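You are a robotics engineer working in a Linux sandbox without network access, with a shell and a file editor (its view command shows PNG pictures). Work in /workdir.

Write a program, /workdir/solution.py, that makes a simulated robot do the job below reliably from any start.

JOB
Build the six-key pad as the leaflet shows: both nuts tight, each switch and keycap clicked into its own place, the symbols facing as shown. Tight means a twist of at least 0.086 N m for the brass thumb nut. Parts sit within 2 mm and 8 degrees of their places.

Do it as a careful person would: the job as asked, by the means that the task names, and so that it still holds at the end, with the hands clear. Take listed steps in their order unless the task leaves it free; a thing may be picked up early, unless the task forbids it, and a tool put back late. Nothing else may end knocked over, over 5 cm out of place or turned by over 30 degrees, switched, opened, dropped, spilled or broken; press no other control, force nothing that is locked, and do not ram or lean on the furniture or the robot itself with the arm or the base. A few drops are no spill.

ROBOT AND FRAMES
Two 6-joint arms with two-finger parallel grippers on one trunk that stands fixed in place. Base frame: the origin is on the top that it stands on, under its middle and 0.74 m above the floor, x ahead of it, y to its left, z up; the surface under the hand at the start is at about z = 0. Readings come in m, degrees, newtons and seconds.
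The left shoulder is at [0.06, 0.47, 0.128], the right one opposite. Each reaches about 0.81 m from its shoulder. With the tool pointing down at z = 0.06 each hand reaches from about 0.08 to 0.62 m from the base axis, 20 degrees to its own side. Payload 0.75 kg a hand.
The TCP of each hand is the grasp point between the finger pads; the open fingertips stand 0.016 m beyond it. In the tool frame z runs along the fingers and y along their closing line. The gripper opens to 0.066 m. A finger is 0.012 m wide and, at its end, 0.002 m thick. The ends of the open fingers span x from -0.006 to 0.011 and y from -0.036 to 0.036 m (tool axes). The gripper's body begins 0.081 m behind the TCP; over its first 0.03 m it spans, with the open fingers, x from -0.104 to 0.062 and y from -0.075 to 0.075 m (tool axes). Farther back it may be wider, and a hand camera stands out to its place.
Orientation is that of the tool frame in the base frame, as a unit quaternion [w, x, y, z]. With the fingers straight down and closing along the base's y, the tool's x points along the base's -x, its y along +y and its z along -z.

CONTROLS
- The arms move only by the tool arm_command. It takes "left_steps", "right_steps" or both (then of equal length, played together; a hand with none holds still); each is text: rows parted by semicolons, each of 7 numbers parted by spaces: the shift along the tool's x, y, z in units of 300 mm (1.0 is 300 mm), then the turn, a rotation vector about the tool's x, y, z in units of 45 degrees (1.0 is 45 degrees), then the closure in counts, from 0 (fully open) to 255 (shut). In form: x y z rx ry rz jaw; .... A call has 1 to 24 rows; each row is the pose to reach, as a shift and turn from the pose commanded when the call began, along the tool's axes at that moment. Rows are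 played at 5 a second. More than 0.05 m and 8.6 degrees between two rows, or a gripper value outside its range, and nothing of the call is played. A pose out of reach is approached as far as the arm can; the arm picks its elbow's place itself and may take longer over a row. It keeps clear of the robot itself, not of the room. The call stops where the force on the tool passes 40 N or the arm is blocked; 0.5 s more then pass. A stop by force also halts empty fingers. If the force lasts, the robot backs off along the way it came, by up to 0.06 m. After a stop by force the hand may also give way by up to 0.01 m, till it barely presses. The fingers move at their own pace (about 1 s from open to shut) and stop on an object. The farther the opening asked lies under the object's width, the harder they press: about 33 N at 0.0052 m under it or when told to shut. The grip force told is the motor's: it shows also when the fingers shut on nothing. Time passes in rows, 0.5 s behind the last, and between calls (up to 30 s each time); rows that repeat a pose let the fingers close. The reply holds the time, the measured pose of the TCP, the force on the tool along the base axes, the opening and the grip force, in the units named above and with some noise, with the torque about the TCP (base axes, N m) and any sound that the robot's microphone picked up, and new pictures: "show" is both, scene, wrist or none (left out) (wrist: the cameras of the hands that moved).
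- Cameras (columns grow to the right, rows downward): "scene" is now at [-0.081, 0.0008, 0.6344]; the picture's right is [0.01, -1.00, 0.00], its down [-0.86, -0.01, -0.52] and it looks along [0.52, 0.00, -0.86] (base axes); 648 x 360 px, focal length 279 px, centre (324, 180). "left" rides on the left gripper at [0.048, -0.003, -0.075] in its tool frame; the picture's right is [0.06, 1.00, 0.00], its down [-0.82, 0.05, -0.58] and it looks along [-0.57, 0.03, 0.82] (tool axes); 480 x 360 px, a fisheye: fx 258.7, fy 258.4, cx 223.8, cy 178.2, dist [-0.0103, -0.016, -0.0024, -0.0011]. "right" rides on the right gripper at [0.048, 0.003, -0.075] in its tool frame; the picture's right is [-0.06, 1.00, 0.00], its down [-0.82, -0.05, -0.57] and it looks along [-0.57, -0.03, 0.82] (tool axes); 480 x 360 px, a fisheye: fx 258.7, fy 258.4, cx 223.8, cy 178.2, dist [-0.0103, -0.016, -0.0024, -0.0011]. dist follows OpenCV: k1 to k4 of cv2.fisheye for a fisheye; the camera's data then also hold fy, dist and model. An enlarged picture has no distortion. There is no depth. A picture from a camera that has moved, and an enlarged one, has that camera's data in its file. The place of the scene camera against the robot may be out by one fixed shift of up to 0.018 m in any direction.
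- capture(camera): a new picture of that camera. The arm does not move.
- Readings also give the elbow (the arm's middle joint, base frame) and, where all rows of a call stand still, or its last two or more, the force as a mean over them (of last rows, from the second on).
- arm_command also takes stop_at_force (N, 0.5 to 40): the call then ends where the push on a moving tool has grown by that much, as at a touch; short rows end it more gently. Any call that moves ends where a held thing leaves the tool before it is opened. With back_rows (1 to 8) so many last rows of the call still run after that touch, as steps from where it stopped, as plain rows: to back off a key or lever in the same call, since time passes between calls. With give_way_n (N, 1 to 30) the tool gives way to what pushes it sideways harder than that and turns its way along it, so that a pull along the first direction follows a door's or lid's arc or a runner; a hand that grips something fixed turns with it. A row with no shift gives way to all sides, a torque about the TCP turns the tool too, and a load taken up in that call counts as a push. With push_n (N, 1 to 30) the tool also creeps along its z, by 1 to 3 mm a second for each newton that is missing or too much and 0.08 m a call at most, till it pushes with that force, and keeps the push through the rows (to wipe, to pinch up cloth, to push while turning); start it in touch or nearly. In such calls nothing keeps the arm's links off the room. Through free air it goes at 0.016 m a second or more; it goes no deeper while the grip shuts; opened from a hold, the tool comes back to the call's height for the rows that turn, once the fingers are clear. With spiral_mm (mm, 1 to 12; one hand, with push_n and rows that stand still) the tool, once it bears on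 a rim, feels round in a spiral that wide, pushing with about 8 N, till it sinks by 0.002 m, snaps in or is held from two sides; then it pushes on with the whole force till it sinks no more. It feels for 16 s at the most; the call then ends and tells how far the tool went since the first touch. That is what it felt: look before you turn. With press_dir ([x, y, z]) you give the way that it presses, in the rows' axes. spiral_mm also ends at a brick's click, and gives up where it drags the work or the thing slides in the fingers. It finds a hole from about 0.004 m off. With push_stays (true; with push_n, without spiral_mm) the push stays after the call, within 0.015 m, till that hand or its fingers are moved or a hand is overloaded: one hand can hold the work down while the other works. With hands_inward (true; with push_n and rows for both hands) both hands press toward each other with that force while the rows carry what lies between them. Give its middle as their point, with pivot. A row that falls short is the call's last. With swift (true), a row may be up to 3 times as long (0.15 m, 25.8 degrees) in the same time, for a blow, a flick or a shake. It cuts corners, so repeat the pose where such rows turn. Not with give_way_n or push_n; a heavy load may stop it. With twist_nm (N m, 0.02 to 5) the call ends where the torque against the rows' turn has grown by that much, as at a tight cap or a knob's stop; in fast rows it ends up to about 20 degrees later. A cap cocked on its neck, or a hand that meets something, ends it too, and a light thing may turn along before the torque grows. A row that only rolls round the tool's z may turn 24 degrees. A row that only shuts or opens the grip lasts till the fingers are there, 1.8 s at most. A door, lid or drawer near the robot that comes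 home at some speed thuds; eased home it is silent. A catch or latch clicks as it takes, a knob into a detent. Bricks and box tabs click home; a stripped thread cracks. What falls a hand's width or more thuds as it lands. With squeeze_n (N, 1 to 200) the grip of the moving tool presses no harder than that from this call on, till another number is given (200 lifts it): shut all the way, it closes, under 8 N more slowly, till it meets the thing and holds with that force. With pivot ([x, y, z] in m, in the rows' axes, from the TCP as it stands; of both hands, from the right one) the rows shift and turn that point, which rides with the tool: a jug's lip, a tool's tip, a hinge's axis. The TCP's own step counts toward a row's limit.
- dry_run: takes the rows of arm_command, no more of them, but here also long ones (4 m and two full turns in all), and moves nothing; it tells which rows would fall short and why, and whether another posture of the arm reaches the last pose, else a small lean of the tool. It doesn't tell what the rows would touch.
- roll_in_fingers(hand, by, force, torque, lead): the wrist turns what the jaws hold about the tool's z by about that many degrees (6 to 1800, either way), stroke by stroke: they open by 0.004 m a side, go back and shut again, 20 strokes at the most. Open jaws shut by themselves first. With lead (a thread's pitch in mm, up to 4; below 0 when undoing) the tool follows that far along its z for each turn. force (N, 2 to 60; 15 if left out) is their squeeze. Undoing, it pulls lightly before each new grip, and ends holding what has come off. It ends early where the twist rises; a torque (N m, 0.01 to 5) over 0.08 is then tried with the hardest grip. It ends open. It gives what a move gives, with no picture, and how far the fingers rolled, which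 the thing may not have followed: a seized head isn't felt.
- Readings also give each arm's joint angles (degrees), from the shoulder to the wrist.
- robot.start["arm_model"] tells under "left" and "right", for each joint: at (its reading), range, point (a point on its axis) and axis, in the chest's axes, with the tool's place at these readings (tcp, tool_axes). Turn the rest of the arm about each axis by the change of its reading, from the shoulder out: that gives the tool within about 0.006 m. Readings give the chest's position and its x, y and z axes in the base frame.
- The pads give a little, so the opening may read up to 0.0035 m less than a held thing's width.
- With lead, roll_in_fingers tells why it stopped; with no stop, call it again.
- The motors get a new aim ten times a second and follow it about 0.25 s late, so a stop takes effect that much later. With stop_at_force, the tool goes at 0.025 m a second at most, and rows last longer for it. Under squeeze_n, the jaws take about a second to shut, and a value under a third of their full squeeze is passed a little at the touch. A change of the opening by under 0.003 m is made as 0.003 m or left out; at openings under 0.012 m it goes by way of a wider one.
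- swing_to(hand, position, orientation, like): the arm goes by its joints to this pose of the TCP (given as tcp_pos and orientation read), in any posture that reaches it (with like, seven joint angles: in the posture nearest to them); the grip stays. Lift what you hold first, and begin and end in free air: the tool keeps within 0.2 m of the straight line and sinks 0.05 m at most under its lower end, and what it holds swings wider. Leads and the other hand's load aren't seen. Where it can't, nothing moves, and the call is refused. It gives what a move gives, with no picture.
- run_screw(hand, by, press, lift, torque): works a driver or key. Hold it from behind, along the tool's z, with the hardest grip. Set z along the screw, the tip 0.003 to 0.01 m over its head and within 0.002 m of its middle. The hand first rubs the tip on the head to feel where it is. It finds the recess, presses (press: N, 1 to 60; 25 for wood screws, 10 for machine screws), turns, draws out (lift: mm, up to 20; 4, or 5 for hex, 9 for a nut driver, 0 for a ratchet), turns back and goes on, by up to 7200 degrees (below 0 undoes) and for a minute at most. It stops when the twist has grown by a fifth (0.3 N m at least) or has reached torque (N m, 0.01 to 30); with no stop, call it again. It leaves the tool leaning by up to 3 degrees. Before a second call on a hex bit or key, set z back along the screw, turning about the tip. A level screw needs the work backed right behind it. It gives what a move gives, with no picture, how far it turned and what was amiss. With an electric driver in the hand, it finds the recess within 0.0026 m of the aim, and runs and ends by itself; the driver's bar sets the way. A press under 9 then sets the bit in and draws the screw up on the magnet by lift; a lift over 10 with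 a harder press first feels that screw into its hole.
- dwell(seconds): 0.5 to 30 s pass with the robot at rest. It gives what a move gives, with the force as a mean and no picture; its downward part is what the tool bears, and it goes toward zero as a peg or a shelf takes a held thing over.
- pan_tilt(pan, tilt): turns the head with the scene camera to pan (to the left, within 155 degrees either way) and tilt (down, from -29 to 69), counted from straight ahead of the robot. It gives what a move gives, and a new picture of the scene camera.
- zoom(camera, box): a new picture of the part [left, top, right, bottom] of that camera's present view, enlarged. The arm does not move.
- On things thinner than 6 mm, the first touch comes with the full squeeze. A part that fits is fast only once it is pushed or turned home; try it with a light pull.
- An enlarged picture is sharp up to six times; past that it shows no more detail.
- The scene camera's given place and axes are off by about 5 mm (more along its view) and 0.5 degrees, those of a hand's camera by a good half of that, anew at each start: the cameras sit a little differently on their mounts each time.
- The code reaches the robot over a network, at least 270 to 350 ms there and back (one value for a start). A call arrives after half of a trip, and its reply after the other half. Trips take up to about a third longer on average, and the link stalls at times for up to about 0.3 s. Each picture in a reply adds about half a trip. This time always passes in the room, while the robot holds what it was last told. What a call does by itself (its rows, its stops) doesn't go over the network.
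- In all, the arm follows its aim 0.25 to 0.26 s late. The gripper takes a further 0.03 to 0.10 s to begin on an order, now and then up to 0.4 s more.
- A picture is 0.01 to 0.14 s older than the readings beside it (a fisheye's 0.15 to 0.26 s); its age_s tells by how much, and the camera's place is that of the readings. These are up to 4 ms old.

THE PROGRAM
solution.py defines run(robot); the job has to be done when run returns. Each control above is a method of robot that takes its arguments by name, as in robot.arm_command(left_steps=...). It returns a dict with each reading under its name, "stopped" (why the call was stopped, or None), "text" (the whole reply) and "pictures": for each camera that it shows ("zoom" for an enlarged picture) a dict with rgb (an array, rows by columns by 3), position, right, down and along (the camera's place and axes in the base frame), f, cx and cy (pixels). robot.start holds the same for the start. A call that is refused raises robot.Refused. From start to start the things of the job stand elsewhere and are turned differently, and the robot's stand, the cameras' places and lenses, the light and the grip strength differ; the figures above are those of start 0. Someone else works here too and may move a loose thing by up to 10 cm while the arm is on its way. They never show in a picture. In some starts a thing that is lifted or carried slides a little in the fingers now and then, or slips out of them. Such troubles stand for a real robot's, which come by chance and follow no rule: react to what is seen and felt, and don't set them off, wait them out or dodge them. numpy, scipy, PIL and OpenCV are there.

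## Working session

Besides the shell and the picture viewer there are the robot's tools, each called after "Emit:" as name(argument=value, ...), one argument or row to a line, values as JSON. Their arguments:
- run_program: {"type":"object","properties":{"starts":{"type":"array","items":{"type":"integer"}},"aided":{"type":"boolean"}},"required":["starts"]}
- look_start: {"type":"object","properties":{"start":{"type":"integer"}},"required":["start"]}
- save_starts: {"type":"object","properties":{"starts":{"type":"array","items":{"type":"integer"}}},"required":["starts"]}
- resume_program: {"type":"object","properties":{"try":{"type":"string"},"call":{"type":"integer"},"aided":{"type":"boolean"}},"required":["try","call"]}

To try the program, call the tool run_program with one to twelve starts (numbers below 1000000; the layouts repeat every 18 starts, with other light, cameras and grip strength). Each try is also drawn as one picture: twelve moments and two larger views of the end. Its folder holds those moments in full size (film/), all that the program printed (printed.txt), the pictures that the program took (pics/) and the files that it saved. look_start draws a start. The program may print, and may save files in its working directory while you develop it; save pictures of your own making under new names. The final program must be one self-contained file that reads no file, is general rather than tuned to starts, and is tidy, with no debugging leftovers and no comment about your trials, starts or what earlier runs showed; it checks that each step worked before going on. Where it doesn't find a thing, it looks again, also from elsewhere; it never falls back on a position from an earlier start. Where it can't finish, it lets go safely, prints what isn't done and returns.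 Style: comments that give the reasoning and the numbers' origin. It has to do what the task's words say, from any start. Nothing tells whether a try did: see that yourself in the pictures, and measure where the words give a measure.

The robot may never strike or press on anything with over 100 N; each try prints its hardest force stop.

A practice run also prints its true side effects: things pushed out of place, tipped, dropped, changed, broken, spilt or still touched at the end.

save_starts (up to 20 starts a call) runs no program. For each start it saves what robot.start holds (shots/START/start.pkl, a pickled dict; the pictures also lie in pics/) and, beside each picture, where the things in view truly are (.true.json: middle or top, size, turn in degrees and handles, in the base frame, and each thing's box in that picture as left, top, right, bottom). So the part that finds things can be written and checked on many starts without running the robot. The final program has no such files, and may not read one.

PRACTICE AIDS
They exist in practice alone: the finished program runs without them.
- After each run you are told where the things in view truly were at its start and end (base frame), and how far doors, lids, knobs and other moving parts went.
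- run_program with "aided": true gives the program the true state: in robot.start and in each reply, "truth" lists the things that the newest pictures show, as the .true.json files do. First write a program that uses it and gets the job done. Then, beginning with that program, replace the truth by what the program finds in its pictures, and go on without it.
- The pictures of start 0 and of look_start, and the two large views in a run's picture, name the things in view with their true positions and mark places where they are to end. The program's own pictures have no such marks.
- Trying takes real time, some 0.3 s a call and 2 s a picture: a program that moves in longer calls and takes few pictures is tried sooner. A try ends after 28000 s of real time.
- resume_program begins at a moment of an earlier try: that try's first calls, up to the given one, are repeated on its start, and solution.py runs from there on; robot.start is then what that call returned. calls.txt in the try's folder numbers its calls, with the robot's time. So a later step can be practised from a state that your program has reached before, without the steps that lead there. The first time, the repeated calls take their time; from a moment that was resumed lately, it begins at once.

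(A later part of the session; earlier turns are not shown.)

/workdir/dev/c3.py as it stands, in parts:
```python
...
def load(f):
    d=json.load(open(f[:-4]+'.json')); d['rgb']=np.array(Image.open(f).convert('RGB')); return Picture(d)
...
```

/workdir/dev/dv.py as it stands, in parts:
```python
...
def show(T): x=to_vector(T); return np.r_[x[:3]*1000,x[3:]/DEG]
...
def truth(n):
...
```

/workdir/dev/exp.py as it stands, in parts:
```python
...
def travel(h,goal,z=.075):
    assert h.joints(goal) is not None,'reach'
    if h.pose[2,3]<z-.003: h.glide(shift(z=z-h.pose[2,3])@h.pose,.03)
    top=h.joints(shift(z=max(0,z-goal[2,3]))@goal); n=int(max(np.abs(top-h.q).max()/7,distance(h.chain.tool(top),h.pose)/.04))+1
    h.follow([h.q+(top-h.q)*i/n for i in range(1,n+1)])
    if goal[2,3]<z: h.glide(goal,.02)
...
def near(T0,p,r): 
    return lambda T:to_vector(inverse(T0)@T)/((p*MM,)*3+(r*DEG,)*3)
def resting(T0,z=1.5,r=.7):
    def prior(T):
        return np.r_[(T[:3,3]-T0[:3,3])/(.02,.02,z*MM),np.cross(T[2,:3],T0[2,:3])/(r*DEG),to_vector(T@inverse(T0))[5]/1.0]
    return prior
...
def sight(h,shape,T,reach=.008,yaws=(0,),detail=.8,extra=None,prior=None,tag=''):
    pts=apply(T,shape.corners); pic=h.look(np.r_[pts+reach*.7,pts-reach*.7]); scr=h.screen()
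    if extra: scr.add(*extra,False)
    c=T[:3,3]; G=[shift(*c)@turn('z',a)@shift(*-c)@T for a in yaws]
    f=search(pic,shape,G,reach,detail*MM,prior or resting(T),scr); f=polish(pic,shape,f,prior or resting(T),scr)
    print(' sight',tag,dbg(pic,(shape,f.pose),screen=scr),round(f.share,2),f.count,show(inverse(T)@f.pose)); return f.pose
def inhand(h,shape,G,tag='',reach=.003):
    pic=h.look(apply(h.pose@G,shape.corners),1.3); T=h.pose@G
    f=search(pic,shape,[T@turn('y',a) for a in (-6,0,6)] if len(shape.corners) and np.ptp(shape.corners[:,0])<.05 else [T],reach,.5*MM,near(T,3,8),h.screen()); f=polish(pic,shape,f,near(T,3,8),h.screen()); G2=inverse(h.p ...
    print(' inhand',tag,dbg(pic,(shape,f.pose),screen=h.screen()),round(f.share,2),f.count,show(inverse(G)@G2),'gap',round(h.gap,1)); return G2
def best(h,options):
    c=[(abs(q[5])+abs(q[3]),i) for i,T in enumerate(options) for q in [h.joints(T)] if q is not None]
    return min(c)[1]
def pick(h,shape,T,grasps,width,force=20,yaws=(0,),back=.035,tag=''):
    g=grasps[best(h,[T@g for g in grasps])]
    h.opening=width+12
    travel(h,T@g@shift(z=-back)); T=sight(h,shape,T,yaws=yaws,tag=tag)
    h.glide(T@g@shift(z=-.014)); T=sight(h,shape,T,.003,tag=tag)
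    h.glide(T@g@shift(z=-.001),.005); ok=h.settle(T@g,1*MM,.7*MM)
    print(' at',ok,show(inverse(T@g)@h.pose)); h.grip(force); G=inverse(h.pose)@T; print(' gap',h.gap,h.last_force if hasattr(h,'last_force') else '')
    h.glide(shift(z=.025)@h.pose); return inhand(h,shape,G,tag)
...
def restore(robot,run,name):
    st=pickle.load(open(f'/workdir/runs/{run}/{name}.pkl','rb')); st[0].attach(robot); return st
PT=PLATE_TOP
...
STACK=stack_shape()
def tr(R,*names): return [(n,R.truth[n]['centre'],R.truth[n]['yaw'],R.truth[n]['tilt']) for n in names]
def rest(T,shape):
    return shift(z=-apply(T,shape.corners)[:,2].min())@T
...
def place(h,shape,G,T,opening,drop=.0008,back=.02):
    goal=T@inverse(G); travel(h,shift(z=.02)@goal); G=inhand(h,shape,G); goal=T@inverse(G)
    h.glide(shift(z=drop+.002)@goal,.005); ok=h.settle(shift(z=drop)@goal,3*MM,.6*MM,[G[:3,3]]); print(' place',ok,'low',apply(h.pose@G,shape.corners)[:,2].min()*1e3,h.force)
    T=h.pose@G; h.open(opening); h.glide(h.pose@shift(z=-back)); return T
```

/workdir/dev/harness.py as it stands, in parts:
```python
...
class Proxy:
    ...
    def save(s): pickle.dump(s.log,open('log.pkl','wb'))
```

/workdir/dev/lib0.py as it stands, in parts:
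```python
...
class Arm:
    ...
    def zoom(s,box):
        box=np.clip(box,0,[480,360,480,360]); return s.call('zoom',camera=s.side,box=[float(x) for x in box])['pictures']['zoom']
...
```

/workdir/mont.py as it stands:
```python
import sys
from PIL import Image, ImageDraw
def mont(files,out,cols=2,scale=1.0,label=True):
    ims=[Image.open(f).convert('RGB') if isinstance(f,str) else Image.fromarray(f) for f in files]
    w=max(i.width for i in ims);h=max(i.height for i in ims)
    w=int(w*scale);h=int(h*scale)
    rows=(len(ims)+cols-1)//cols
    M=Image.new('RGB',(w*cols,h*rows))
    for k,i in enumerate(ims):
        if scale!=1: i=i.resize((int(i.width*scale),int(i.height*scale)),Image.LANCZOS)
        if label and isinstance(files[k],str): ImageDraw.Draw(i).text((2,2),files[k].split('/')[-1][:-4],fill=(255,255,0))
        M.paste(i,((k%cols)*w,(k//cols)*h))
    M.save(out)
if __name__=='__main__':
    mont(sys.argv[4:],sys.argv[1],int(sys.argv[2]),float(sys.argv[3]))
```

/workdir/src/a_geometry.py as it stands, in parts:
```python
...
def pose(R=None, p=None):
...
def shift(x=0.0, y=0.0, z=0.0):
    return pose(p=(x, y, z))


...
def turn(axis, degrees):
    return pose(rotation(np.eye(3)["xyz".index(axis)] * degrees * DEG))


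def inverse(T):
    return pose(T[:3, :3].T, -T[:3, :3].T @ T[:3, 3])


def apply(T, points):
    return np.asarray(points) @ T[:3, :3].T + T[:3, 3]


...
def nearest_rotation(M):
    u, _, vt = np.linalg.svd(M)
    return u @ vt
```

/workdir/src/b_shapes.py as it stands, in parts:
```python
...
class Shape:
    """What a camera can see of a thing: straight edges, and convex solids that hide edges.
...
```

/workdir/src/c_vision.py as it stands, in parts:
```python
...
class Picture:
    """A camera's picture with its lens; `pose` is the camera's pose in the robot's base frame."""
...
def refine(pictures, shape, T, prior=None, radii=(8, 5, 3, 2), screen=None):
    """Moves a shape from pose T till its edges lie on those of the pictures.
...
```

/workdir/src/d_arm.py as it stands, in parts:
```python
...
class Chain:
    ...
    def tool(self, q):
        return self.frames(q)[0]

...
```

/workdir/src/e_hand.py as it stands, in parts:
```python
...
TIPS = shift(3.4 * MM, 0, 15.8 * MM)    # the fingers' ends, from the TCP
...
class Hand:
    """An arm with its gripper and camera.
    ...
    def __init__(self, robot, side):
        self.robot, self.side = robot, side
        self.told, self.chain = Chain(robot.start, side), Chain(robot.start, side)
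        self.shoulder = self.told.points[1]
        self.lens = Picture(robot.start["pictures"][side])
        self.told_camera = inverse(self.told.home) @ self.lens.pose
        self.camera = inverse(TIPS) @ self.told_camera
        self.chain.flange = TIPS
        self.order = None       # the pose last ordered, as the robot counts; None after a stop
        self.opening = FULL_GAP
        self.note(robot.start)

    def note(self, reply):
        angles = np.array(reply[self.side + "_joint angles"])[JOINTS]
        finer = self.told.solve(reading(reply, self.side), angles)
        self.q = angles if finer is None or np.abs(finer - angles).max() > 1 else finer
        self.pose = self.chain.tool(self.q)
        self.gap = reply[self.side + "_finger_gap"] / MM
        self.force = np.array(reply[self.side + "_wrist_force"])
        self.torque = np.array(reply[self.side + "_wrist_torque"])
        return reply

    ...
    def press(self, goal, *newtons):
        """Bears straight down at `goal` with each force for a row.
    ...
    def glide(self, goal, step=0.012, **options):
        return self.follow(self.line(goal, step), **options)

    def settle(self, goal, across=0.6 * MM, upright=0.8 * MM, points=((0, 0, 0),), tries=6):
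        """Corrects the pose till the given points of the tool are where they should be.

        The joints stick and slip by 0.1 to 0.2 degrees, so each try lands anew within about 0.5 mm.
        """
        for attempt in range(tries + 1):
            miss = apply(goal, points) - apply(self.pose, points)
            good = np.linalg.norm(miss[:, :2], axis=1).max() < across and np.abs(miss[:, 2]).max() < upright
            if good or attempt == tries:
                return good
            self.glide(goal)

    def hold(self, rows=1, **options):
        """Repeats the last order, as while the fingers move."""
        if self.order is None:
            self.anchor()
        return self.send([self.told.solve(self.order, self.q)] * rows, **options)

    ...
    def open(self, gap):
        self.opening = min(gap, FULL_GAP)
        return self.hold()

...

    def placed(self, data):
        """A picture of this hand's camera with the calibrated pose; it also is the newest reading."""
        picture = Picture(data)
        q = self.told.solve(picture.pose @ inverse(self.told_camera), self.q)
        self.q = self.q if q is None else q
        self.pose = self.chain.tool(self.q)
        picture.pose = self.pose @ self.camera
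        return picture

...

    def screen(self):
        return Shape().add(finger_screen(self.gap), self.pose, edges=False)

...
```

```bash
cd /workdir
cd dev && cat > c5.py <<'EOF'
from exp import *
for run in('025','026'):
    L=log(run); fs=sorted(glob.glob(f'/workdir/runs/{run}_*/pics/*zoom.json')); Z=[i for i,(n,k,r) in enumerate(L) if n=='zoom']
    fs=fs[-len(Z):]
    if run=='025': print(L[Z[0]][2].keys())
    for i,f in list(zip(Z,fs))[-13:]:
        d=json.load(open(f)); C=pose(nearest_rotation(np.stack([d['right'],d['down'],d['along']],1)),d['position'])
        j=max(j for j in range(i) if 'right_tcp_pos' in L[j][2]); r=L[j][2]
        print(run,i,show(inverse(tcp(r,'right'))@C),r['right_joint angles'][4:],r['right_wrist_force'])
EOF
python3 c5.py
```

```text
dict_keys(['stopped', 'text', '5.38 times; it has an f, cx and cy of its own', 'truth'])
025 51 [ 47.48   2.63 -76.12 -26.76 -28.43  90.22] [31.5, 67.9, -117.6] [1.2, -0.7, 3.3]
025 53 [ 47.92   3.15 -75.81 -26.73 -28.37  90.14] [32.8, 64.5, -118.2] [0.3, -0.3, 1.7]
025 59 [ 47.34   2.73 -76.47 -26.83 -28.37  90.21] [31.5, 66.0, -115.3] [0.3, 0.2, -3.7]
025 63 [ 48.26   2.83 -74.66 -26.72 -28.33  90.25] [-1.8, 76.8, -23.5] [-0.6, 1.5, 2.2]
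025 64 [ 48.46   2.85 -74.26 -26.7  -28.28  90.27] [-1.8, 76.8, -23.5] [-0.6, 1.5, 2.2]
025 66 [ 47.94   2.35 -76.39 -26.77 -28.46  90.16] [-2.1, 74.2, -23.3] [1.0, 2.1, 2.6]
025 73 [ 48.01   2.42 -76.07 -26.94 -28.45  90.25] [-2.0, 72.8, -23.0] [-1.2, -2.1, 0.8]
025 75 [ 48.02   2.4  -76.21 -26.79 -28.37  90.19] [-2.2, 72.9, -22.9] [-1.6, -2.7, 6.7]
025 77 [ 47.94   2.7  -76.32 -26.69 -28.43  90.08] [-2.4, 73.2, -22.9] [0.3, -1.5, 9.1]
025 79 [ 48.16   2.34 -76.16 -26.79 -28.53  90.1 ] [-3.7, 72.7, -22.0] [2.8, 7.3, 16.0]
025 81 [ 47.95   2.63 -76.38 -26.8  -28.45  90.12] [-4.3, 72.5, -21.7] [1.2, 4.0, 16.4]
025 83 [ 47.76   2.6  -76.21 -26.73 -28.51  90.17] [-5.3, 72.4, -21.0] [1.9, 4.7, 22.4]
025 87 [ 47.82   2.55 -76.53 -26.74 -28.46  90.07] [-5.4, 77.2, -21.3] [0.3, 1.2, -3.6]
026 3 [ 46.99   2.45 -75.88 -26.81 -28.47  90.18] [-2.4, 57.2, 62.3] [0.4, 0.5, 2.0]
026 5 [ 47.08   2.56 -76.29 -26.83 -28.46  90.09] [-2.5, 53.6, 62.9] [1.1, 0.4, 2.5]
026 11 [ 47.32   2.77 -76.49 -26.85 -28.66  90.02] [-2.7, 55.0, 63.3] [0.1, -0.4, -3.7]
026 15 [ 46.93   3.26 -75.75 -26.92 -28.51  90.15] [-3.1, 76.7, 157.5] [0.3, 0.9, 2.2]
026 16 [ 46.93   3.25 -75.55 -26.93 -28.54  90.14] [-3.1, 76.7, 157.5] [0.3, 0.9, 2.2]
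026 18 [ 47.22   3.19 -76.36 -26.89 -28.57  90.17] [-3.1, 73.7, 157.7] [0.2, 0.9, 2.3]
026 25 [ 47.48   3.3  -76.22 -27.   -28.58  90.17] [-2.9, 72.4, 157.4] [-1.5, -2.1, 11.2]
026 27 [ 47.16   3.17 -76.33 -26.94 -28.58  90.17] [-3.1, 72.6, 157.4] [-1.1, -1.4, 6.5]
026 29 [ 47.36   3.27 -76.42 -26.92 -28.55  90.19] [-3.1, 72.6, 157.4] [1.9, 3.6, 11.6]
026 31 [ 47.26   3.11 -76.43 -26.9  -28.5   90.13] [-3.1, 72.5, 157.4] [2.1, 5.4, 16.7]
026 33 [ 47.46   3.43 -76.24 -27.03 -28.62  90.15] [-2.7, 72.8, 157.1] [0.5, 1.4, 16.0]
026 35 [ 47.13   3.25 -76.41 -26.98 -28.69  90.15] [-2.6, 72.9, 157.1] [0.3, -0.2, 16.8]
026 39 [ 46.88   3.4  -77.38 -27.06 -28.37  90.12] [-2.6, 78.0, 156.8] [0.8, 1.5, -3.4]
```

```bash
cd /workdir
python3 - <<'EOF'
p='/workdir/src/e_hand.py'; s=open(p).read()
a=s.index('    def placed('); b=s.index('    def screen(')
s=s[:a]+'''    def rest(self):
        """Lets the arm come to a stand: it creeps on for a moment after a move."""
        if self.moved:
            self.note(self.robot.dwell(seconds=0.5))
        self.moved = False

    def look(self, points=None, margin=1.15):
        """The whole view, or an enlarged one of the points (sharp up to six times: 80 pixels)."""
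        self.rest()
        if points is None:
            picture = Picture(self.robot.capture(camera=self.side)["pictures"][self.side])
        else:
            pixels = self.lens.pixels(apply(inverse(self.pose @ self.camera), points))
            size = np.array([self.lens.width, self.lens.height])
            low, high = pixels.min(0).clip(0, size), pixels.max(0).clip(0, size)
            half = np.clip((high - low).max() / 2 * margin, 40, 150)
            middle = np.clip((low + high) / 2, half + 1, size - half - 1)
            box = np.r_[middle - half, middle + half].tolist()
            picture = Picture(self.robot.zoom(camera=self.side, box=box)["pictures"]["zoom"])
        picture.pose = self.pose @ self.camera
        return picture

'''+s[b:]
s=s.replace('''        self.pose = self.chain.tool(self.q)
        self.gap''','''        self.pose, self.moved = self.chain.tool(self.q), True
        self.gap''')
s=s.replace('''        self.told_camera = inverse(self.told.home) @ self.lens.pose
        self.camera = inverse(TIPS) @ self.told_camera
''','''        self.camera = inverse(self.told.home @ TIPS) @ self.lens.pose
''')
s=s.replace('''        for attempt in range(tries + 1):
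''','''        for attempt in range(tries + 1):
            self.rest()
''')
open(p,'w').write(s)
EOF
cat > solution.py <<'EOF'
import sys; sys.path.insert(0,'/workdir/dev')
from exp import *
def run(robot):
    R,H,pad,G,rel=restore(robot,'026_start105','overstem'); h=H['right']; C=CAPS['white']; h.moved=True
    S=Shape().add(STACK).add(SW,rel)
    at=lambda z,x=0,y=0:pad@rel@shift(x*MM,y*MM,z*MM)@inverse(G); err=lambda:show(inverse(pad@rel)@h.pose@G)[:3]
    for x,y in[(0,0),(0,0),(.6,0),(-.6,0),(0,.6),(0,-.6),(1,0),(-1,0),(0,1),(0,-1)]:
        h.glide(at(19),.005); pic=h.look(apply(pad,S.corners)); scr=h.screen().add(C,h.pose@G,False); pad=refine([pic],S,pad,resting(pad,1,.2),(5,3,2,2),scr).pose
        h.glide(at(13,x,y),.003); a=err(); h.rest(); b=err()
        ok=h.settle(at(12.5,x,y),.35*MM,.7*MM,[G[:3,3]],5); c=err()
        h.glide(at(10,x,y),.001); d=err(); h.rest()
        print((x,y),a,b,ok,c,d,err(),h.force[2])
    R.save()
EOF
```

```text
(no output)
```

Emit:
resume_program(
  try="026_start105",
  call=241,
  aided=true,
)

```text
start 105: the program ran to its end; ended at 509 s after 136 calls; force stops 0; side effects: wj pad cap0 is still touched; picture: runs/027_start105/film.png
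truly, at the start (base frame, m): keypad base middle [0.265, 0.011, 0.016], turned -88.0 degrees; keypad circuit board middle [0.36, 0.226, 0.016], turned -91.0 degrees; switch plate middle [0.348, -0.218, 0.017], turned -89.0 degrees; brass thumb nut middle [0.435, -0.025, 0.006], turned 0.0 degrees; brass thumb nut middle [0.355, -0.023, 0.006], turned 155.0 degrees; red key switch middle [0.169, 0.346, 0.008], turned -101.0 degrees; yellow key switch middle [0.19, 0.146, 0.008], turned -99.0 degrees; blue key switch middle [0.341, 0.387, 0.008], turned 75.0 degrees; brown key switch middle [0.179, -0.024, 0.008], turned 49.0 degrees; green key switch middle [0.371, 0.08, 0.008], turned 54.0 degrees; purple key switch middle [0.416, 0.201, 0.008], turned -38.0 degrees; white keycap middle [0.225, -0.154, 0.006], turned 2.0 degrees; teal keycap middle [0.17, -0.273, 0.006], turned -116.0 degrees; grey keycap middle [0.207, -0.227, 0.006], turned -130.0 degrees; orange keycap middle [0.388, -0.095, 0.006], turned -50.0 degrees; black keycap middle [0.132, 0.075, 0.006], turned 134.0 degrees
truly, at the end (base frame, m): keypad base middle [0.265, 0.011, 0.016], turned -88.0 degrees; keypad circuit board middle [0.273, 0.012, 0.021], turned -88.0 degrees; switch plate middle [0.265, 0.011, 0.023], turned -88.0 degrees; brass thumb nut middle [0.435, -0.025, 0.006], turned 0.0 degrees; brass thumb nut middle [0.355, -0.023, 0.006], turned 155.0 degrees; red key switch middle [0.169, 0.346, 0.008], turned -101.0 degrees; yellow key switch middle [0.19, 0.146, 0.008], turned -99.0 degrees; blue key switch middle [0.341, 0.387, 0.008], turned 75.0 degrees; brown key switch middle [0.265, 0.001, 0.029], turned 92.0 degrees; green key switch middle [0.371, 0.08, 0.008],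 turned 54.0 degrees; purple key switch middle [0.416, 0.201, 0.008], turned -38.0 degrees; white keycap middle [0.264, 0.001, 0.041], turned -88.0 degrees; teal keycap middle [0.17, -0.273, 0.006], turned -116.0 degrees; grey keycap middle [0.207, -0.227, 0.006], turned -130.0 degrees; orange keycap middle [0.388, -0.095, 0.006], turned -50.0 degrees; black keycap middle [0.132, 0.075, 0.006], turned 134.0 degrees
(0, 0) [-0.2   0.44 14.86] [-0.04  0.42 14.55] True [-0.1   0.12 12.87] [-0.84  0.79 12.37] [-0.69  0.67 11.96] 4.7
(0, 0) [ 0.26 -0.09 12.37] [ 0.18  0.07 12.15] True [ 0.18  0.07 12.15] [-1.02  0.24 12.18] [-1.1   0.21 12.18] 4.6
(0.6, 0) [-0.04 -0.06 13.84] [ 0.07 -0.1  13.65] True [ 0.56  0.23 12.23] [-0.42  0.77 11.93] [-0.42  0.77 11.93] 6.2
(-0.6, 0) [-0.72  0.23 12.18] [-0.82  0.23 12.18] True [-0.82  0.23 12.18] [-1.08  0.58 11.99] [-1.18  0.59 11.99] 5.4
(0, 0.6) [-1.11  0.59 14.16] [-1.01  0.49 13.76] True [ 0.09  0.56 12.79] [-1.18  0.78 12.09] [-1.28  0.78 11.99] 4.7
(0, -0.6) [-0.11 -1.04 12.79] [-0.01 -1.04 12.59] False [-0.55 -0.7  12.3 ] [-0.65 -0.7  12.3 ] [-0.75 -0.69 12.2 ] 7.0
(1, 0) [ 0.26 -0.54 12.49] [ 0.26 -0.54 12.29] False [ 0.73  0.45 12.54] [ 0.4   0.64 11.85] [ 0.4   0.64 11.85] 5.5
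(-1, 0) [-0.88  0.35 12.21] [-1.17  0.57 11.71] False [-0.95  0.9  13.08] [-1.66  0.65 12.11] [-1.55  0.65 11.81] 1.9
(0, 1) [-1.34  0.42 12.66] [-1.43  0.63 12.36] True [-0.24  1.03 12.58] [-1.28  1.36 12.37] [-1.16  1.33 11.97] 2.3
(0, -1) [-1.07 -0.66 15.23] [-0.97 -0.76 14.93] True [ 0.13 -1.2  13.03] [-0.22 -1.24 10.54] [-0.13 -1.34 10.34] 1.0
```

```bash
cd /workdir && ls runs/026_start105/pics | head -8; python3 mont.py pics/t.png 3 1 runs/025_start105/d023.png runs/026_start105/d00[4567].png runs/026_start105/d013.png; cd dev; python3 - <<'EOF'
from exp import *
for run in('025','026','027'):
    L=log(run); out=[]
    for i,(n,k,r) in enumerate(L):
        t=r.get('truth')
        if t:
            for x in (t if isinstance(t,list) else t['things']):
                if x['name']=='brown key switch' and x['centre'][1]>-.01 and x['centre'][2]<.04: out.append((i,x['centre'][2],x['tilt'],x['foot_top_z']))
    print(run,out[-14:] if run=='025' else out[:14])
EOF
```

```text
257_zoom.json
257_zoom.png
261_zoom.json
261_zoom.png
263_zoom.json
263_zoom.png
270_zoom.json
270_zoom.png
025 [(74, 0.028, 1, [0.019, 0.038]), (75, 0.028, 1, [0.019, 0.038]), (76, 0.027, 0, [0.018, 0.037]), (77, 0.027, 0, [0.018, 0.037]), (78, 0.027, 0, [0.018, 0.037]), (79, 0.027, 0, [0.018, 0.037]), (80, 0.027, 0, [0.018, 0.037]), (81, 0.027, 0, [0.018, 0.037]), (82, 0.027, 1, [0.018, 0.037]), (83, 0.027, 1, [0.018, 0.037]), (84, 0.027, 1, [0.018, 0.037]), (85, 0.027, 0, [0.018, 0.037]), (86, 0.027, 0, [0.018, 0.037]), (87, 0.027, 0, [0.018, 0.037])]
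026 [(0, 0.03, 22, [0.018, 0.042]), (1, 0.03, 22, [0.018, 0.042]), (2, 0.03, 22, [0.018, 0.042]), (3, 0.03, 22, [0.018, 0.042]), (4, 0.03, 22, [0.018, 0.042]), (5, 0.03, 22, [0.018, 0.042]), (6, 0.03, 22, [0.018, 0.042]), (7, 0.03, 22, [0.018, 0.042]), (8, 0.03, 22, [0.018, 0.042]), (9, 0.03, 22, [0.018, 0.042]), (10, 0.03, 22, [0.018, 0.042]), (11, 0.03, 22, [0.018, 0.042]), (12, 0.03, 22, [0.018, 0.042]), (13, 0.03, 22, [0.018, 0.042])]
027 [(0, 0.03, 21, [0.018, 0.042]), (1, 0.03, 21, [0.018, 0.042]), (2, 0.03, 21, [0.018, 0.042]), (3, 0.03, 21, [0.018, 0.042]), (4, 0.03, 21, [0.018, 0.042]), (5, 0.03, 21, [0.018, 0.042]), (6, 0.03, 21, [0.018, 0.042]), (7, 0.03, 21, [0.018, 0.042]), (8, 0.03, 21, [0.018, 0.042]), (9, 0.03, 21, [0.018, 0.042]), (10, 0.03, 21, [0.018, 0.042]), (11, 0.03, 21, [0.018, 0.042]), (12, 0.03, 21, [0.018, 0.042]), (13, 0.03, 20, [0.018, 0.042])]
```

View /workdir/pics/t.png

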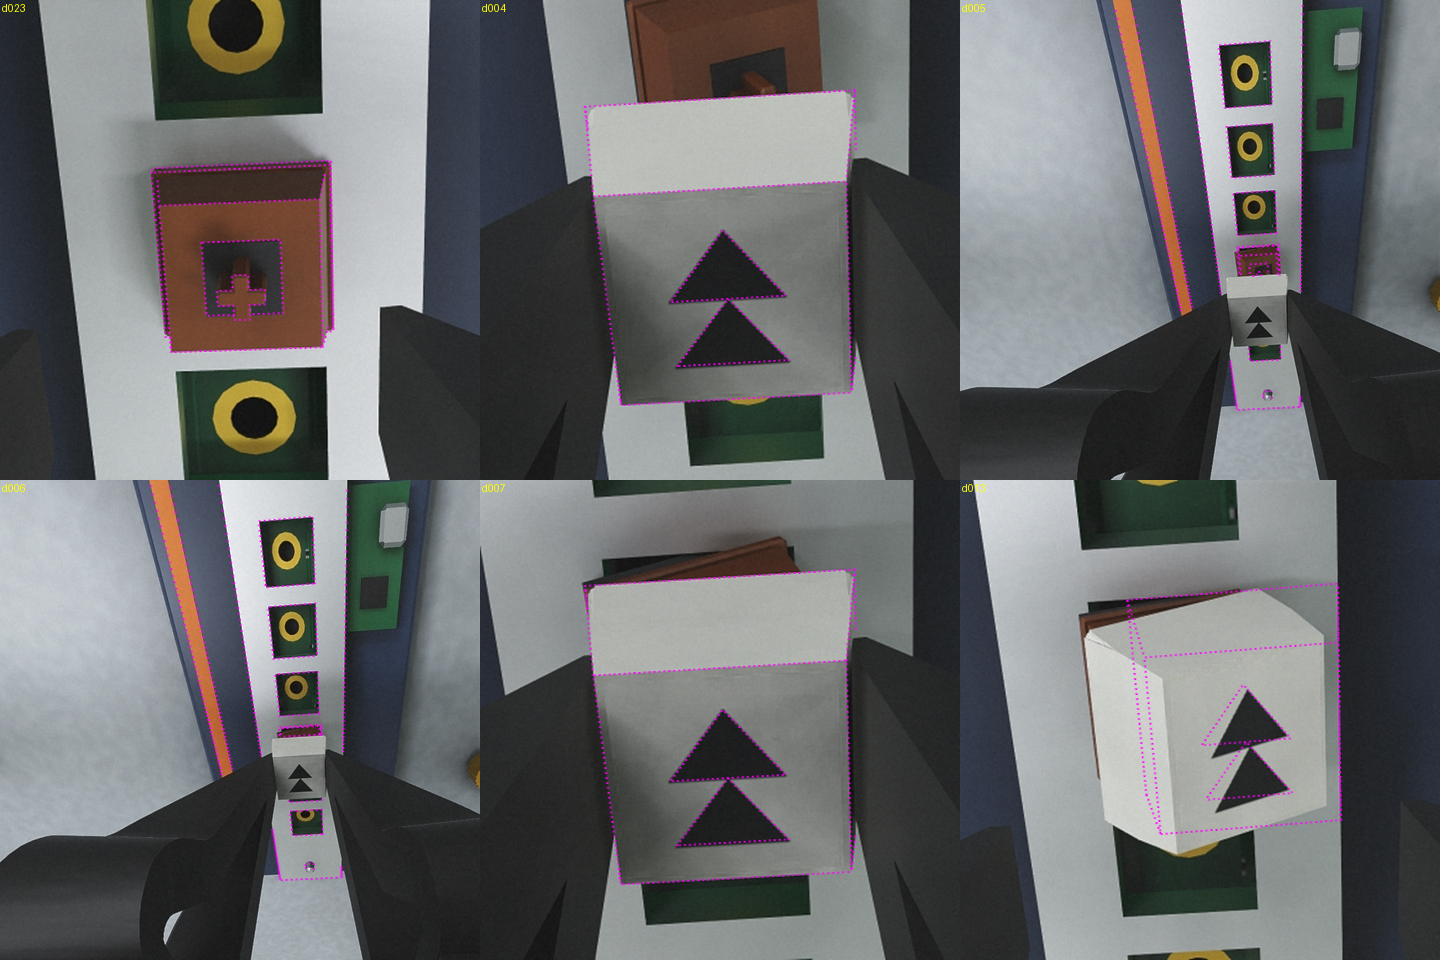

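```bash
cd /workdir
cat >> dev/exp.py <<'EOF'
MOVES=[]
_send=Hand.send
def send(self,orders,**k):
    q0=self.q; r=_send(self,orders,**k); MOVES.append([q0,orders[-1],self.q,self.q,self.force,len(orders),self.side]); return r
_rest=Hand.rest
def rest_(self):
    _rest(self)
    if MOVES: MOVES[-1][3]=self.q
Hand.send=send; Hand.rest=rest_
def savemoves(): pickle.dump(MOVES,open('moves.pkl','wb'))
EOF
cat > solution.py <<'EOF'
import sys; sys.path.insert(0,'/workdir/dev')
from exp import *
def run(robot):
    R,H,pad,G=restore(robot,'025_start105','held'); h=H['right']; C=CAPS['white']; h.moved=True; name='brown key switch'
    rels=[shift(KEY_X[3]*MM,0,PT*MM)@turn('z',a) for a in(0,180)]; rel=rels[best(h,[pad@r@inverse(G) for r in rels])]
    at=lambda z,x=0,y=0:pad@rel@shift(x*MM,y*MM,z*MM)@inverse(G); err=lambda:show(inverse(pad@rel)@h.pose@G)[:3]
    travel(h,at(30),.085); G=inhand(h,SW,G); pad=sight(h,STACK,pad,.003,extra=(SW,h.pose@G),prior=resting(pad,1,.2),tag='pad')
    h.glide(at(9),.008); h.settle(at(6.5),.5*MM,1*MM,[G[:3,3]],8); h.glide(at(2),.002); h.press(at(0),4,8,12,16); print(err()); h.press(h.pose,8,0); h.open(24); h.glide(shift(z=.03)@h.pose)
    h.look(); print(tr(R,name)); name='white keycap'
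    t=R.truth[name]; T=shift(*t['centre'][:2])@turn('z',t['yaw'])
    G=pick(h,C,T,[turn('z',a)@shift(z=3*MM)@DOWN for a in(0,180)],18,25,tag='cap'); rel=shift(KEY_X[3]*MM,0,PT*MM)
    S=Shape().add(STACK).add(SW,rel); travel(h,at(35),.085); G=inhand(h,C,G)
    for x,y in[(1.5,0),(-1.5,0),(0,1.5),(0,-1.5),(1,0),(-1,0),(0,1),(0,-1),(0,0),(0,0)]:
        h.glide(at(19),.005); pic=h.look(apply(pad,S.corners)); scr=h.screen().add(C,h.pose@G,False); pad=refine([pic],S,pad,resting(pad,1,.2),(5,3,2,2),scr).pose
        h.glide(at(13,x,y),.003)
        ok=h.settle(at(12,x,y),.35*MM,.7*MM,[G[:3,3]],4); c=err()
        h.glide(at(9,x,y),.001); h.rest()
        print((x,y),c,err(),h.force[2])
    for F in(4,8,12,16,20):
        p=inverse(pad@rel)@h.pose@G; h.press(at(p[2,3]/MM),F-2,F); print(F,err(),h.force[2],h.gap)
    G=inhand(h,C,G); print(err())
    h.press(h.pose,10,0); h.open(28); T=h.pose@G; h.glide(shift(z=.03)@h.pose); T=sight(h,C,T,.003,prior=near(T,3,3),extra=(STACK,pad)); print(show(inverse(pad@rel)@T),tr(R,name))
    R.save(); savemoves()
EOF
```

```text
(no output)
```

Emit:
resume_program(
  try="025_start105",
  call=191,
  aided=true,
)

```text
start 105: the program ran to its end; ended at 534 s after 200 calls; force stops 0; side effects: none; picture: runs/028_start105/film.png
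truly, at the start (base frame, m): keypad base middle [0.265, 0.011, 0.016], turned -88.0 degrees; keypad circuit board middle [0.36, 0.226, 0.016], turned -91.0 degrees; switch plate middle [0.348, -0.218, 0.017], turned -89.0 degrees; brass thumb nut middle [0.435, -0.025, 0.006], turned 0.0 degrees; brass thumb nut middle [0.355, -0.023, 0.006], turned 155.0 degrees; red key switch middle [0.169, 0.346, 0.008], turned -101.0 degrees; yellow key switch middle [0.19, 0.146, 0.008], turned -99.0 degrees; blue key switch middle [0.341, 0.387, 0.008], turned 75.0 degrees; brown key switch middle [0.179, -0.024, 0.008], turned 49.0 degrees; green key switch middle [0.371, 0.08, 0.008], turned 54.0 degrees; purple key switch middle [0.416, 0.201, 0.008], turned -38.0 degrees; white keycap middle [0.225, -0.154, 0.006], turned 2.0 degrees; teal keycap middle [0.17, -0.273, 0.006], turned -116.0 degrees; grey keycap middle [0.207, -0.227, 0.006], turned -130.0 degrees; orange keycap middle [0.388, -0.095, 0.006], turned -50.0 degrees; black keycap middle [0.132, 0.075, 0.006], turned 134.0 degrees
truly, at the end (base frame, m): keypad base middle [0.264, 0.01, 0.016], turned -88.0 degrees; keypad circuit board middle [0.273, 0.011, 0.021], turned -88.0 degrees; switch plate middle [0.264, 0.01, 0.023], turned -88.0 degrees; brass thumb nut middle [0.435, -0.025, 0.006], turned 0.0 degrees; brass thumb nut middle [0.355, -0.023, 0.006], turned 155.0 degrees; red key switch middle [0.169, 0.346, 0.008], turned -101.0 degrees; yellow key switch middle [0.19, 0.146, 0.008], turned -99.0 degrees; blue key switch middle [0.341, 0.387, 0.008], turned 75.0 degrees; brown key switch middle [0.264, 0.0, 0.027], turned 92.0 degrees; green key switch middle [0.371, 0.08, 0.008], turned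 54.0 degrees; purple key switch middle [0.416, 0.201, 0.008], turned -38.0 degrees; white keycap middle [0.264, 0.0, 0.037], turned -88.0 degrees; teal keycap middle [0.17, -0.273, 0.006], turned -116.0 degrees; grey keycap middle [0.207, -0.227, 0.006], turned -130.0 degrees; orange keycap middle [0.388, -0.095, 0.006], turned -50.0 degrees; black keycap middle [0.132, 0.075, 0.006], turned 134.0 degrees
 inhand  1 0.79 312 [-0.25  0.12 -1.56  2.01  0.66  0.05] gap 12.9
 sight pad 2 0.99 327 [-0.87  0.17  0.33  0.03  0.02 -0.01]
[0.7  0.24 1.75]
[('brown key switch', [0.264, 0.001, 0.03], 92.0, 2)]
 sight cap 3 0.81 383 [-1.8   1.72  1.49 -0.12 -0.19 -0.48]
 sight cap 4 0.87 443 [-0.13 -0.24 -0.23  0.21 -0.03  0.03]
 at True [-0.33 -0.19  0.1  -0.05 -0.11 -0.04]
 gap 16.2 
 inhand cap 5 0.76 414 [-0.08  0.42  0.25  0.07  0.35  0.04] gap 16.2
 inhand  6 0.81 414 [ 0.05 -0.05 -0.15 -0.11  0.04  0.03] gap 16.2
(1.5, 0) [ 1.08 -0.23 12.55] [ 0.57 -0.29 11.55] 1.4
(-1.5, 0) [-1.15 -0.46 11.7 ] [-1.06 -0.44  8.29] 0.0
(0, 1.5) [-0.37  1.32 12.11] [-0.86  1.73 11.21] 2.1
(0, -1.5) [ 0.27 -1.05 12.04] [-0.58 -0.48 11.24] 2.9
(1, 0) [ 0.9  -1.   12.37] [ 0.44 -0.75 11.38] 2.7
(-1, 0) [-0.92  0.   11.38] [-0.99  0.15 10.28] 2.7
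(0, 1) [ 0.12  0.06 11.29] [-0.44  0.49  9.39] 4.5
(0, -1) [ 0.13 -0.96 12.12] [-0.28 -0.3  10.7 ] 2.0
(0, 0) [-0.07 -0.28 12.01] [-0.92 -0.17 11.33] 1.0
(0, 0) [-0.32 -0.05 12.  ] [-0.68 -0.45 11.73] 2.4
4 [ 0.14 -0.06  9.39] 4.1 15.6
8 [ 0.06 -0.2   8.99] 8.8 15.6
  [382 524s] arm_command  ['heard: snap']
12 [-0.04 -0.11  7.99] 13.2 15.6
16 [-0.08 -0.03  7.95] 16.2 15.6
20 [ 0.   -0.    7.95] 18.5 15.6
 inhand  7 0.81 410 [ 0.02 -0.05 -1.52 -0.29 -0.14 -0.1 ] gap 15.6
[-0.03 -0.04  6.44]
 sight  8 0.76 384 [-0.11 -0.06  0.24 -0.94  0.18 -0.18]
[-0.24  0.01  6.87 -0.95  0.05 -0.  ] [('white keycap', [0.264, 0.0, 0.037], -88.0, 0)]
```

```bash
cd /workdir/dev; python3 - <<'EOF'
from exp import *
L=log('028'); last=None
for i,(n,k,r) in enumerate(L):
    t=r.get('truth')
    if 'heard' in r.get('text',''): print(i,[l for l in r['text'].split('\n') if 'heard' in l])
    if t:
        o=[(x['centre'],x['tilt']) for x in (t if isinstance(t,list) else t['things']) if x['name']=='brown key switch']
        if o!=last: print(i,n,o,r.get('right_wrist_force'),r.get('right_finger_gap'))
        last=o
EOF
cd ..; ls runs/028_start105/pics/*.png | head -20 | xargs -n1 basename | tr '\n' ' '
```

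```text
0 arm_command [([0.443, -0.385, 0.084], 32)] [0.6, -0.5, -3.8] 0.0131
1 arm_command [([0.263, 0.0, 0.082], 3)] [-2.2, -5.4, 0.1] 0.0129
2 arm_command [([0.264, -0.001, 0.055], 3)] [0.6, 0.7, 2.0] 0.0129
6 arm_command [([0.265, 0.0, 0.036], 1)] [-2.4, -6.8, 0.6] 0.0129
8 arm_command [([0.265, 0.0, 0.035], 1)] [-1.7, -4.4, 0.5] 0.0129
10 arm_command [([0.264, 0.001, 0.035], 1)] [1.3, 0.5, 1.5] 0.0129
11 dwell [([0.264, 0.002, 0.034], 1)] [0.8, 1.2, 0.7] 0.0129
14 arm_command [([0.264, 0.001, 0.034], 1)] [-2.6, -4.8, -1.1] 0.0129
15 dwell [([0.264, 0.001, 0.035], 1)] [-1.5, -4.3, -1.2] 0.0129
16 arm_command [([0.265, 0.0, 0.035], 1)] [-2.1, -5.2, -0.4] 0.0129
18 arm_command [([0.264, 0.0, 0.034], 1)] [-1.8, -5.2, -0.5] 0.0129
19 dwell [([0.264, 0.001, 0.034], 1)] [-3.0, -4.3, 2.0] 0.0129
20 arm_command [([0.264, 0.0, 0.032], 1)] [1.5, 1.9, 2.1] 0.0129
21 arm_command [([0.265, 0.0, 0.03], 1)] [-0.7, -1.0, 16.1] 0.0129
23 arm_command [([0.264, 0.001, 0.03], 2)] [1.2, 3.1, -1.1] 0.024
57 arm_command [([0.264, 0.001, 0.03], 3)] [0.6, 2.6, 0.7] 0.0162
61 arm_command [([0.264, 0.001, 0.03], 4)] [2.4, 5.6, 2.9] 0.0162
64 dwell [([0.265, 0.001, 0.029], 0)] [-0.3, -0.7, 0.3] 0.0162
80 arm_command [([0.264, 0.001, 0.029], 1)] [-0.9, -3.8, -0.1] 0.0162
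82 arm_command [([0.264, 0.001, 0.029], 0)] [-0.2, 0.2, -4.1] 0.0162
96 dwell [([0.265, 0.001, 0.029], 0)] [-0.3, -1.1, 2.1] 0.0162
100 arm_command [([0.265, 0.001, 0.029], 1)] [3.8, 7.2, 2.3] 0.0158
101 dwell [([0.264, 0.001, 0.029], 0)] [3.9, 6.9, 0.4] 0.0158
111 dwell [([0.264, 0.001, 0.029], 1)] [0.2, 1.7, 2.9] 0.0158
112 arm_command [([0.264, 0.0, 0.029], 0)] [2.3, 1.0, -2.9] 0.0158
117 arm_command [([0.264, 0.0, 0.029], 1)] [-1.2, -4.5, 2.3] 0.0158
124 dwell [([0.264, 0.0, 0.029], 0)] [-1.3, -1.6, 0.1] 0.0158
126 dwell [([0.264, 0.0, 0.029], 1)] [0.2, 0.6, 2.7] 0.0156
127 arm_command [([0.264, 0.0, 0.029], 0)] [0.6, 0.6, -3.2] 0.0156
130 arm_command [([0.264, 0.0, 0.029], 1)] [-1.9, -3.9, 1.8] 0.0156
132 arm_command [([0.264, 0.001, 0.029], 0)] [2.4, 8.9, -0.1] 0.0156
145 arm_command [([0.264, 0.0, 0.029], 0)] [3.0, 7.1, -0.6] 0.0156
151 arm_command [([0.264, 0.001, 0.029], 0)] [1.6, 5.0, 5.3] 0.0156
152 dwell [([0.265, 0.001, 0.029], 1)] [2.2, 5.2, 4.5] 0.0156
153 arm_command [([0.264, 0.0, 0.029], 0)] [1.0, 0.4, -3.9] 0.0156
158 arm_command [([0.264, 0.0, 0.029], 2)] [1.9, 4.2, 0.5] 0.0156
159 dwell [([0.264, 0.0, 0.029], 5)] [-0.5, -0.2, -1.3] 0.0156
160 arm_command [([0.264, 0.0, 0.029], 1)] [-3.1, -7.4, -0.3] 0.0156
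161 dwell [([0.264, 0.0, 0.029], 0)] [-2.3, -6.0, -0.5] 0.0156
162 arm_command [([0.264, 0.0, 0.029], 1)] [0.1, 1.2, -0.9] 0.0156
163 dwell [([0.264, 0.0, 0.029], 0)] [1.1, 0.8, -1.4] 0.0156
164 arm_command [([0.264, 0.0, 0.029], 1)] [2.5, 0.9, 2.6] 0.0156
166 arm_command [([0.264, 0.0, 0.029], 0)] [-0.2, 0.4, -3.1] 0.0156
169 arm_command [([0.264, 0.0, 0.029], 1)] [-1.7, -3.6, 2.2] 0.0156
170 dwell [([0.264, 0.0, 0.029], 0)] [-1.2, -2.6, 2.7] 0.0156
181 dwell [([0.264, 0.0, 0.029], 1)] [-0.3, -0.7, 2.1] 0.0156
189 arm_command [([0.264, 0.0, 0.028], 1)] [-1.4, -0.5, 8.8] 0.0156
190 ['heard: snap']
190 arm_command [([0.264, 0.0, 0.027], 0)] [1.1, 2.9, 13.2] 0.0156
227_zoom.png 232_zoom.png 233_zoom.png 256_right.png 261_zoom.png 265_zoom.png 277_zoom.png 283_zoom.png 286_zoom.png 302_zoom.png 318_zoom.png 334_zoom.png 350_zoom.png 366_zoom.png 377_zoom.png 393_zoom.png 406_zoom.png 418_zoom.png 434_zoom.png 439_zoom.png 
```

```bash
cd /workdir
cat >> dev/exp.py <<'EOF'
def spiral(h,push,mm):
    t=h.robot.t; r=h.hold(2,push_n=push,spiral_mm=mm); h.order=None; print('   spiral took',round(h.robot.t-t,1))
EOF
cat > solution.py <<'EOF'
import sys; sys.path.insert(0,'/workdir/dev')
from exp import *
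def run(robot):
    R,H,pad,G=restore(robot,'025_start105','held'); h=H['right']; C=CAPS['white']; h.moved=True; name='brown key switch'
    rels=[shift(KEY_X[3]*MM,0,PT*MM)@turn('z',a) for a in(0,180)]; rel=rels[best(h,[pad@r@inverse(G) for r in rels])]
    at=lambda z,x=0,y=0:pad@rel@shift(x*MM,y*MM,z*MM)@inverse(G); err=lambda:show(inverse(pad@rel)@h.pose@G)
    travel(h,at(30),.085); G=inhand(h,SW,G); pad=sight(h,STACK,pad,.003,extra=(SW,h.pose@G),prior=resting(pad,1,.2),tag='pad')
    h.glide(at(9),.008); h.settle(at(6.5,1,.8),.5*MM,1*MM,[G[:3,3]],4); h.glide(at(4,1,.8),.002); print(err()); spiral(h,18,2); print(err(),h.force,tr(R,name,'keypad base'))
    h.open(24); h.glide(shift(z=.03)@h.pose)
    h.look(); print(tr(R,name)); name='white keycap'
    t=R.truth[name]; T=shift(*t['centre'][:2])@turn('z',t['yaw'])
    G=pick(h,C,T,[turn('z',a)@shift(z=3*MM)@DOWN for a in(0,180)],18,25,tag='cap'); rel=shift(KEY_X[3]*MM,0,PT*MM)
    S=Shape().add(STACK).add(SW,rel); travel(h,at(35),.085); G=inhand(h,C,G)
    for x,y in[(2,0),(-2,0),(0,2),(0,-2),(1.3,0),(-1.3,0),(0,1.3),(0,-1.3)]:
        h.glide(at(19),.005); pic=h.look(apply(pad,S.corners)); scr=h.screen().add(C,h.pose@G,False); pad=refine([pic],S,pad,resting(pad,1,.2),(5,3,2,2),scr).pose
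        G=refine([h.look(apply(h.pose@G,C.corners),1.3)],C,h.pose@G,screen=h.screen()).pose; G=inverse(h.pose)@G
        h.glide(at(13,x,y),.003)
        ok=h.settle(at(12,x,y),.35*MM,.7*MM,[G[:3,3]],4); c=err()[:3]
        h.glide(at(9,x,y),.001); h.press(h.pose,3,3); h.rest()
        print((x,y),c,err()[:3],h.force[2],R.truth[name]['centre'][2],h.gap)
    h.glide(at(14),.003); h.settle(at(12,1.3,1.3),.5*MM,.7*MM,[G[:3,3]],4); print(err()); spiral(h,18,2); print(err(),h.force,tr(R,name,'keypad base'))
    h.open(28); T=h.pose@G; h.glide(shift(z=.03)@h.pose); T=sight(h,C,T,.003,prior=near(T,3,3),extra=(STACK,pad)); print(show(inverse(pad@rel)@T),tr(R,name))
    R.save(); savemoves()
EOF
```

```text
(no output)
```

Emit:
resume_program(
  try="025_start105",
  call=191,
  aided=true,
)

```text
start 105: the program ran to its end; ended at 525 s after 182 calls; force stops 0; side effects: none; picture: runs/029_start105/film.png
truly, at the start (base frame, m): keypad base middle [0.265, 0.011, 0.016], turned -88.0 degrees; keypad circuit board middle [0.36, 0.226, 0.016], turned -91.0 degrees; switch plate middle [0.348, -0.218, 0.017], turned -89.0 degrees; brass thumb nut middle [0.435, -0.025, 0.006], turned 0.0 degrees; brass thumb nut middle [0.355, -0.023, 0.006], turned 155.0 degrees; red key switch middle [0.169, 0.346, 0.008], turned -101.0 degrees; yellow key switch middle [0.19, 0.146, 0.008], turned -99.0 degrees; blue key switch middle [0.341, 0.387, 0.008], turned 75.0 degrees; brown key switch middle [0.179, -0.024, 0.008], turned 49.0 degrees; green key switch middle [0.371, 0.08, 0.008], turned 54.0 degrees; purple key switch middle [0.416, 0.201, 0.008], turned -38.0 degrees; white keycap middle [0.225, -0.154, 0.006], turned 2.0 degrees; teal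 keycap middle [0.17, -0.273, 0.006], turned -116.0 degrees; grey keycap middle [0.207, -0.227, 0.006], turned -130.0 degrees; orange keycap middle [0.388, -0.095, 0.006], turned -50.0 degrees; black keycap middle [0.132, 0.075, 0.006], turned 134.0 degrees
truly, at the end (base frame, m): keypad base middle [0.265, 0.011, 0.016], turned -88.0 degrees; keypad circuit board middle [0.274, 0.01, 0.021], turned -88.0 degrees; switch plate middle [0.265, 0.01, 0.023], turned -88.0 degrees; brass thumb nut middle [0.435, -0.025, 0.006], turned 0.0 degrees; brass thumb nut middle [0.355, -0.023, 0.006], turned 155.0 degrees; red key switch middle [0.169, 0.346, 0.008], turned -101.0 degrees; yellow key switch middle [0.19, 0.146, 0.008], turned -99.0 degrees; blue key switch middle [0.341, 0.387, 0.008], turned 75.0 degrees; brown key switch middle [0.266, 0.001, 0.027], turned 92.0 degrees; green key switch middle [0.371, 0.08, 0.008], turned 54.0 degrees; purple key switch middle [0.416, 0.201, 0.008], turned -38.0 degrees; white keycap middle [0.266, 0.0, 0.037], turned -88.0 degrees; teal keycap middle [0.17, -0.273, 0.006], turned -116.0 degrees; grey keycap middle [0.207, -0.227, 0.006], turned -130.0 degrees; orange keycap middle [0.388, -0.095, 0.006], turned -50.0 degrees; black keycap middle [0.132, 0.075, 0.006], turned 134.0 degrees
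 inhand  1 0.7 349 [-0.18  0.01 -0.32 -0.04  0.46  0.02] gap 13.1
 sight pad 2 0.99 327 [-0.72  0.29  0.29  0.04  0.03  0.01]
[ 0.78  0.05  4.22 -0.15 -0.01 -0.02]
  [209 307s] arm_command stopped in row 2 (right hand): it sank and bears again, or is held from two sides; the commanded pose is now the measured one ['the right tool went since the first touch: [0.0001, 0.001, -0.0013]', 'heard: snap', 'stopped in row 2 (right hand): it sank and bears again, or is held from two sides; the commanded pose is now the measured one']
   spiral took 2.5
[-1.67  0.89 -0.53  0.3   0.68 -0.08] [ 0.7 -1.1  0.9] [('brown key switch', [0.265, 0.002, 0.027], 92.0, 0), ('keypad base', [0.265, 0.011, 0.016], -88.0, 0)]
[('brown key switch', [0.265, 0.001, 0.027], 92.0, 0)]
 sight cap 3 0.8 383 [-1.81  1.75  1.32 -0.14 -0.2  -0.43]
 sight cap 4 0.88 444 [ 0.06 -0.14  0.04 -0.01 -0.01 -0.03]
 at True [-0.61 -0.64  0.32  0.06 -0.1   0.05]
 gap 16.2 
 inhand cap 5 0.75 413 [-0.23 -0.58 -0.27  0.35  0.26  0.  ] gap 16.2
 inhand  6 0.8 413 [ 0.01 -0.01  0.   -0.07  0.02  0.03] gap 16.2
(2, 0) [ 1.67 -0.11 11.33] [ 2.35 -0.2   9.92] 6.6 0.041 16.2
(-2, 0) [-2.37 -0.1  12.09] [-2.56  0.09  9.99] 5.8 0.041 16.2
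(0, 2) [-0.13  2.4  13.29] [-0.75  2.82 10.2 ] 5.4 0.041 16.2
(0, -2) [-0.72 -2.47 12.29] [-0.82 -2.24 10.08] 6.6 0.041 16.2
(1.3, 0) [ 1.22  0.31 12.36] [0.81 0.13 8.86] 5.2 0.04 16.2
(-1.3, 0) [-1.28 -0.18 11.52] [-1.16 -0.11  6.62] 3.8 0.037 16.2
(0, 1.3) [-0.17  1.2  11.79] [0.13 0.44 6.9 ] 3.5 0.037 16.2
(0, -1.3) [-0.2  -1.38 12.7 ] [-0.04 -1.2  10.29] 6.3 0.041 16.2
[ 1.3   1.55 12.14  0.01  0.08  0.14]
  [368 519s] arm_command  ['the right tool went since the first touch: [0.0, -0.0006, 0.0]']
   spiral took 18.2
[-0.27  1.3   6.54  0.33  1.25 -0.67] [-5.  -7.3 10. ] [('white keycap', [0.266, 0.0, 0.037], -88.0, 2), ('keypad base', [0.265, 0.011, 0.016], -88.0, 0)]
 sight  7 0.74 393 [-0.01 -0.14  0.45 -0.77 -1.25  0.23]
[-0.45  1.21  7.06 -0.28 -0.   -0.44] [('white keycap', [0.266, 0.0, 0.037], -88.0, 0)]
```

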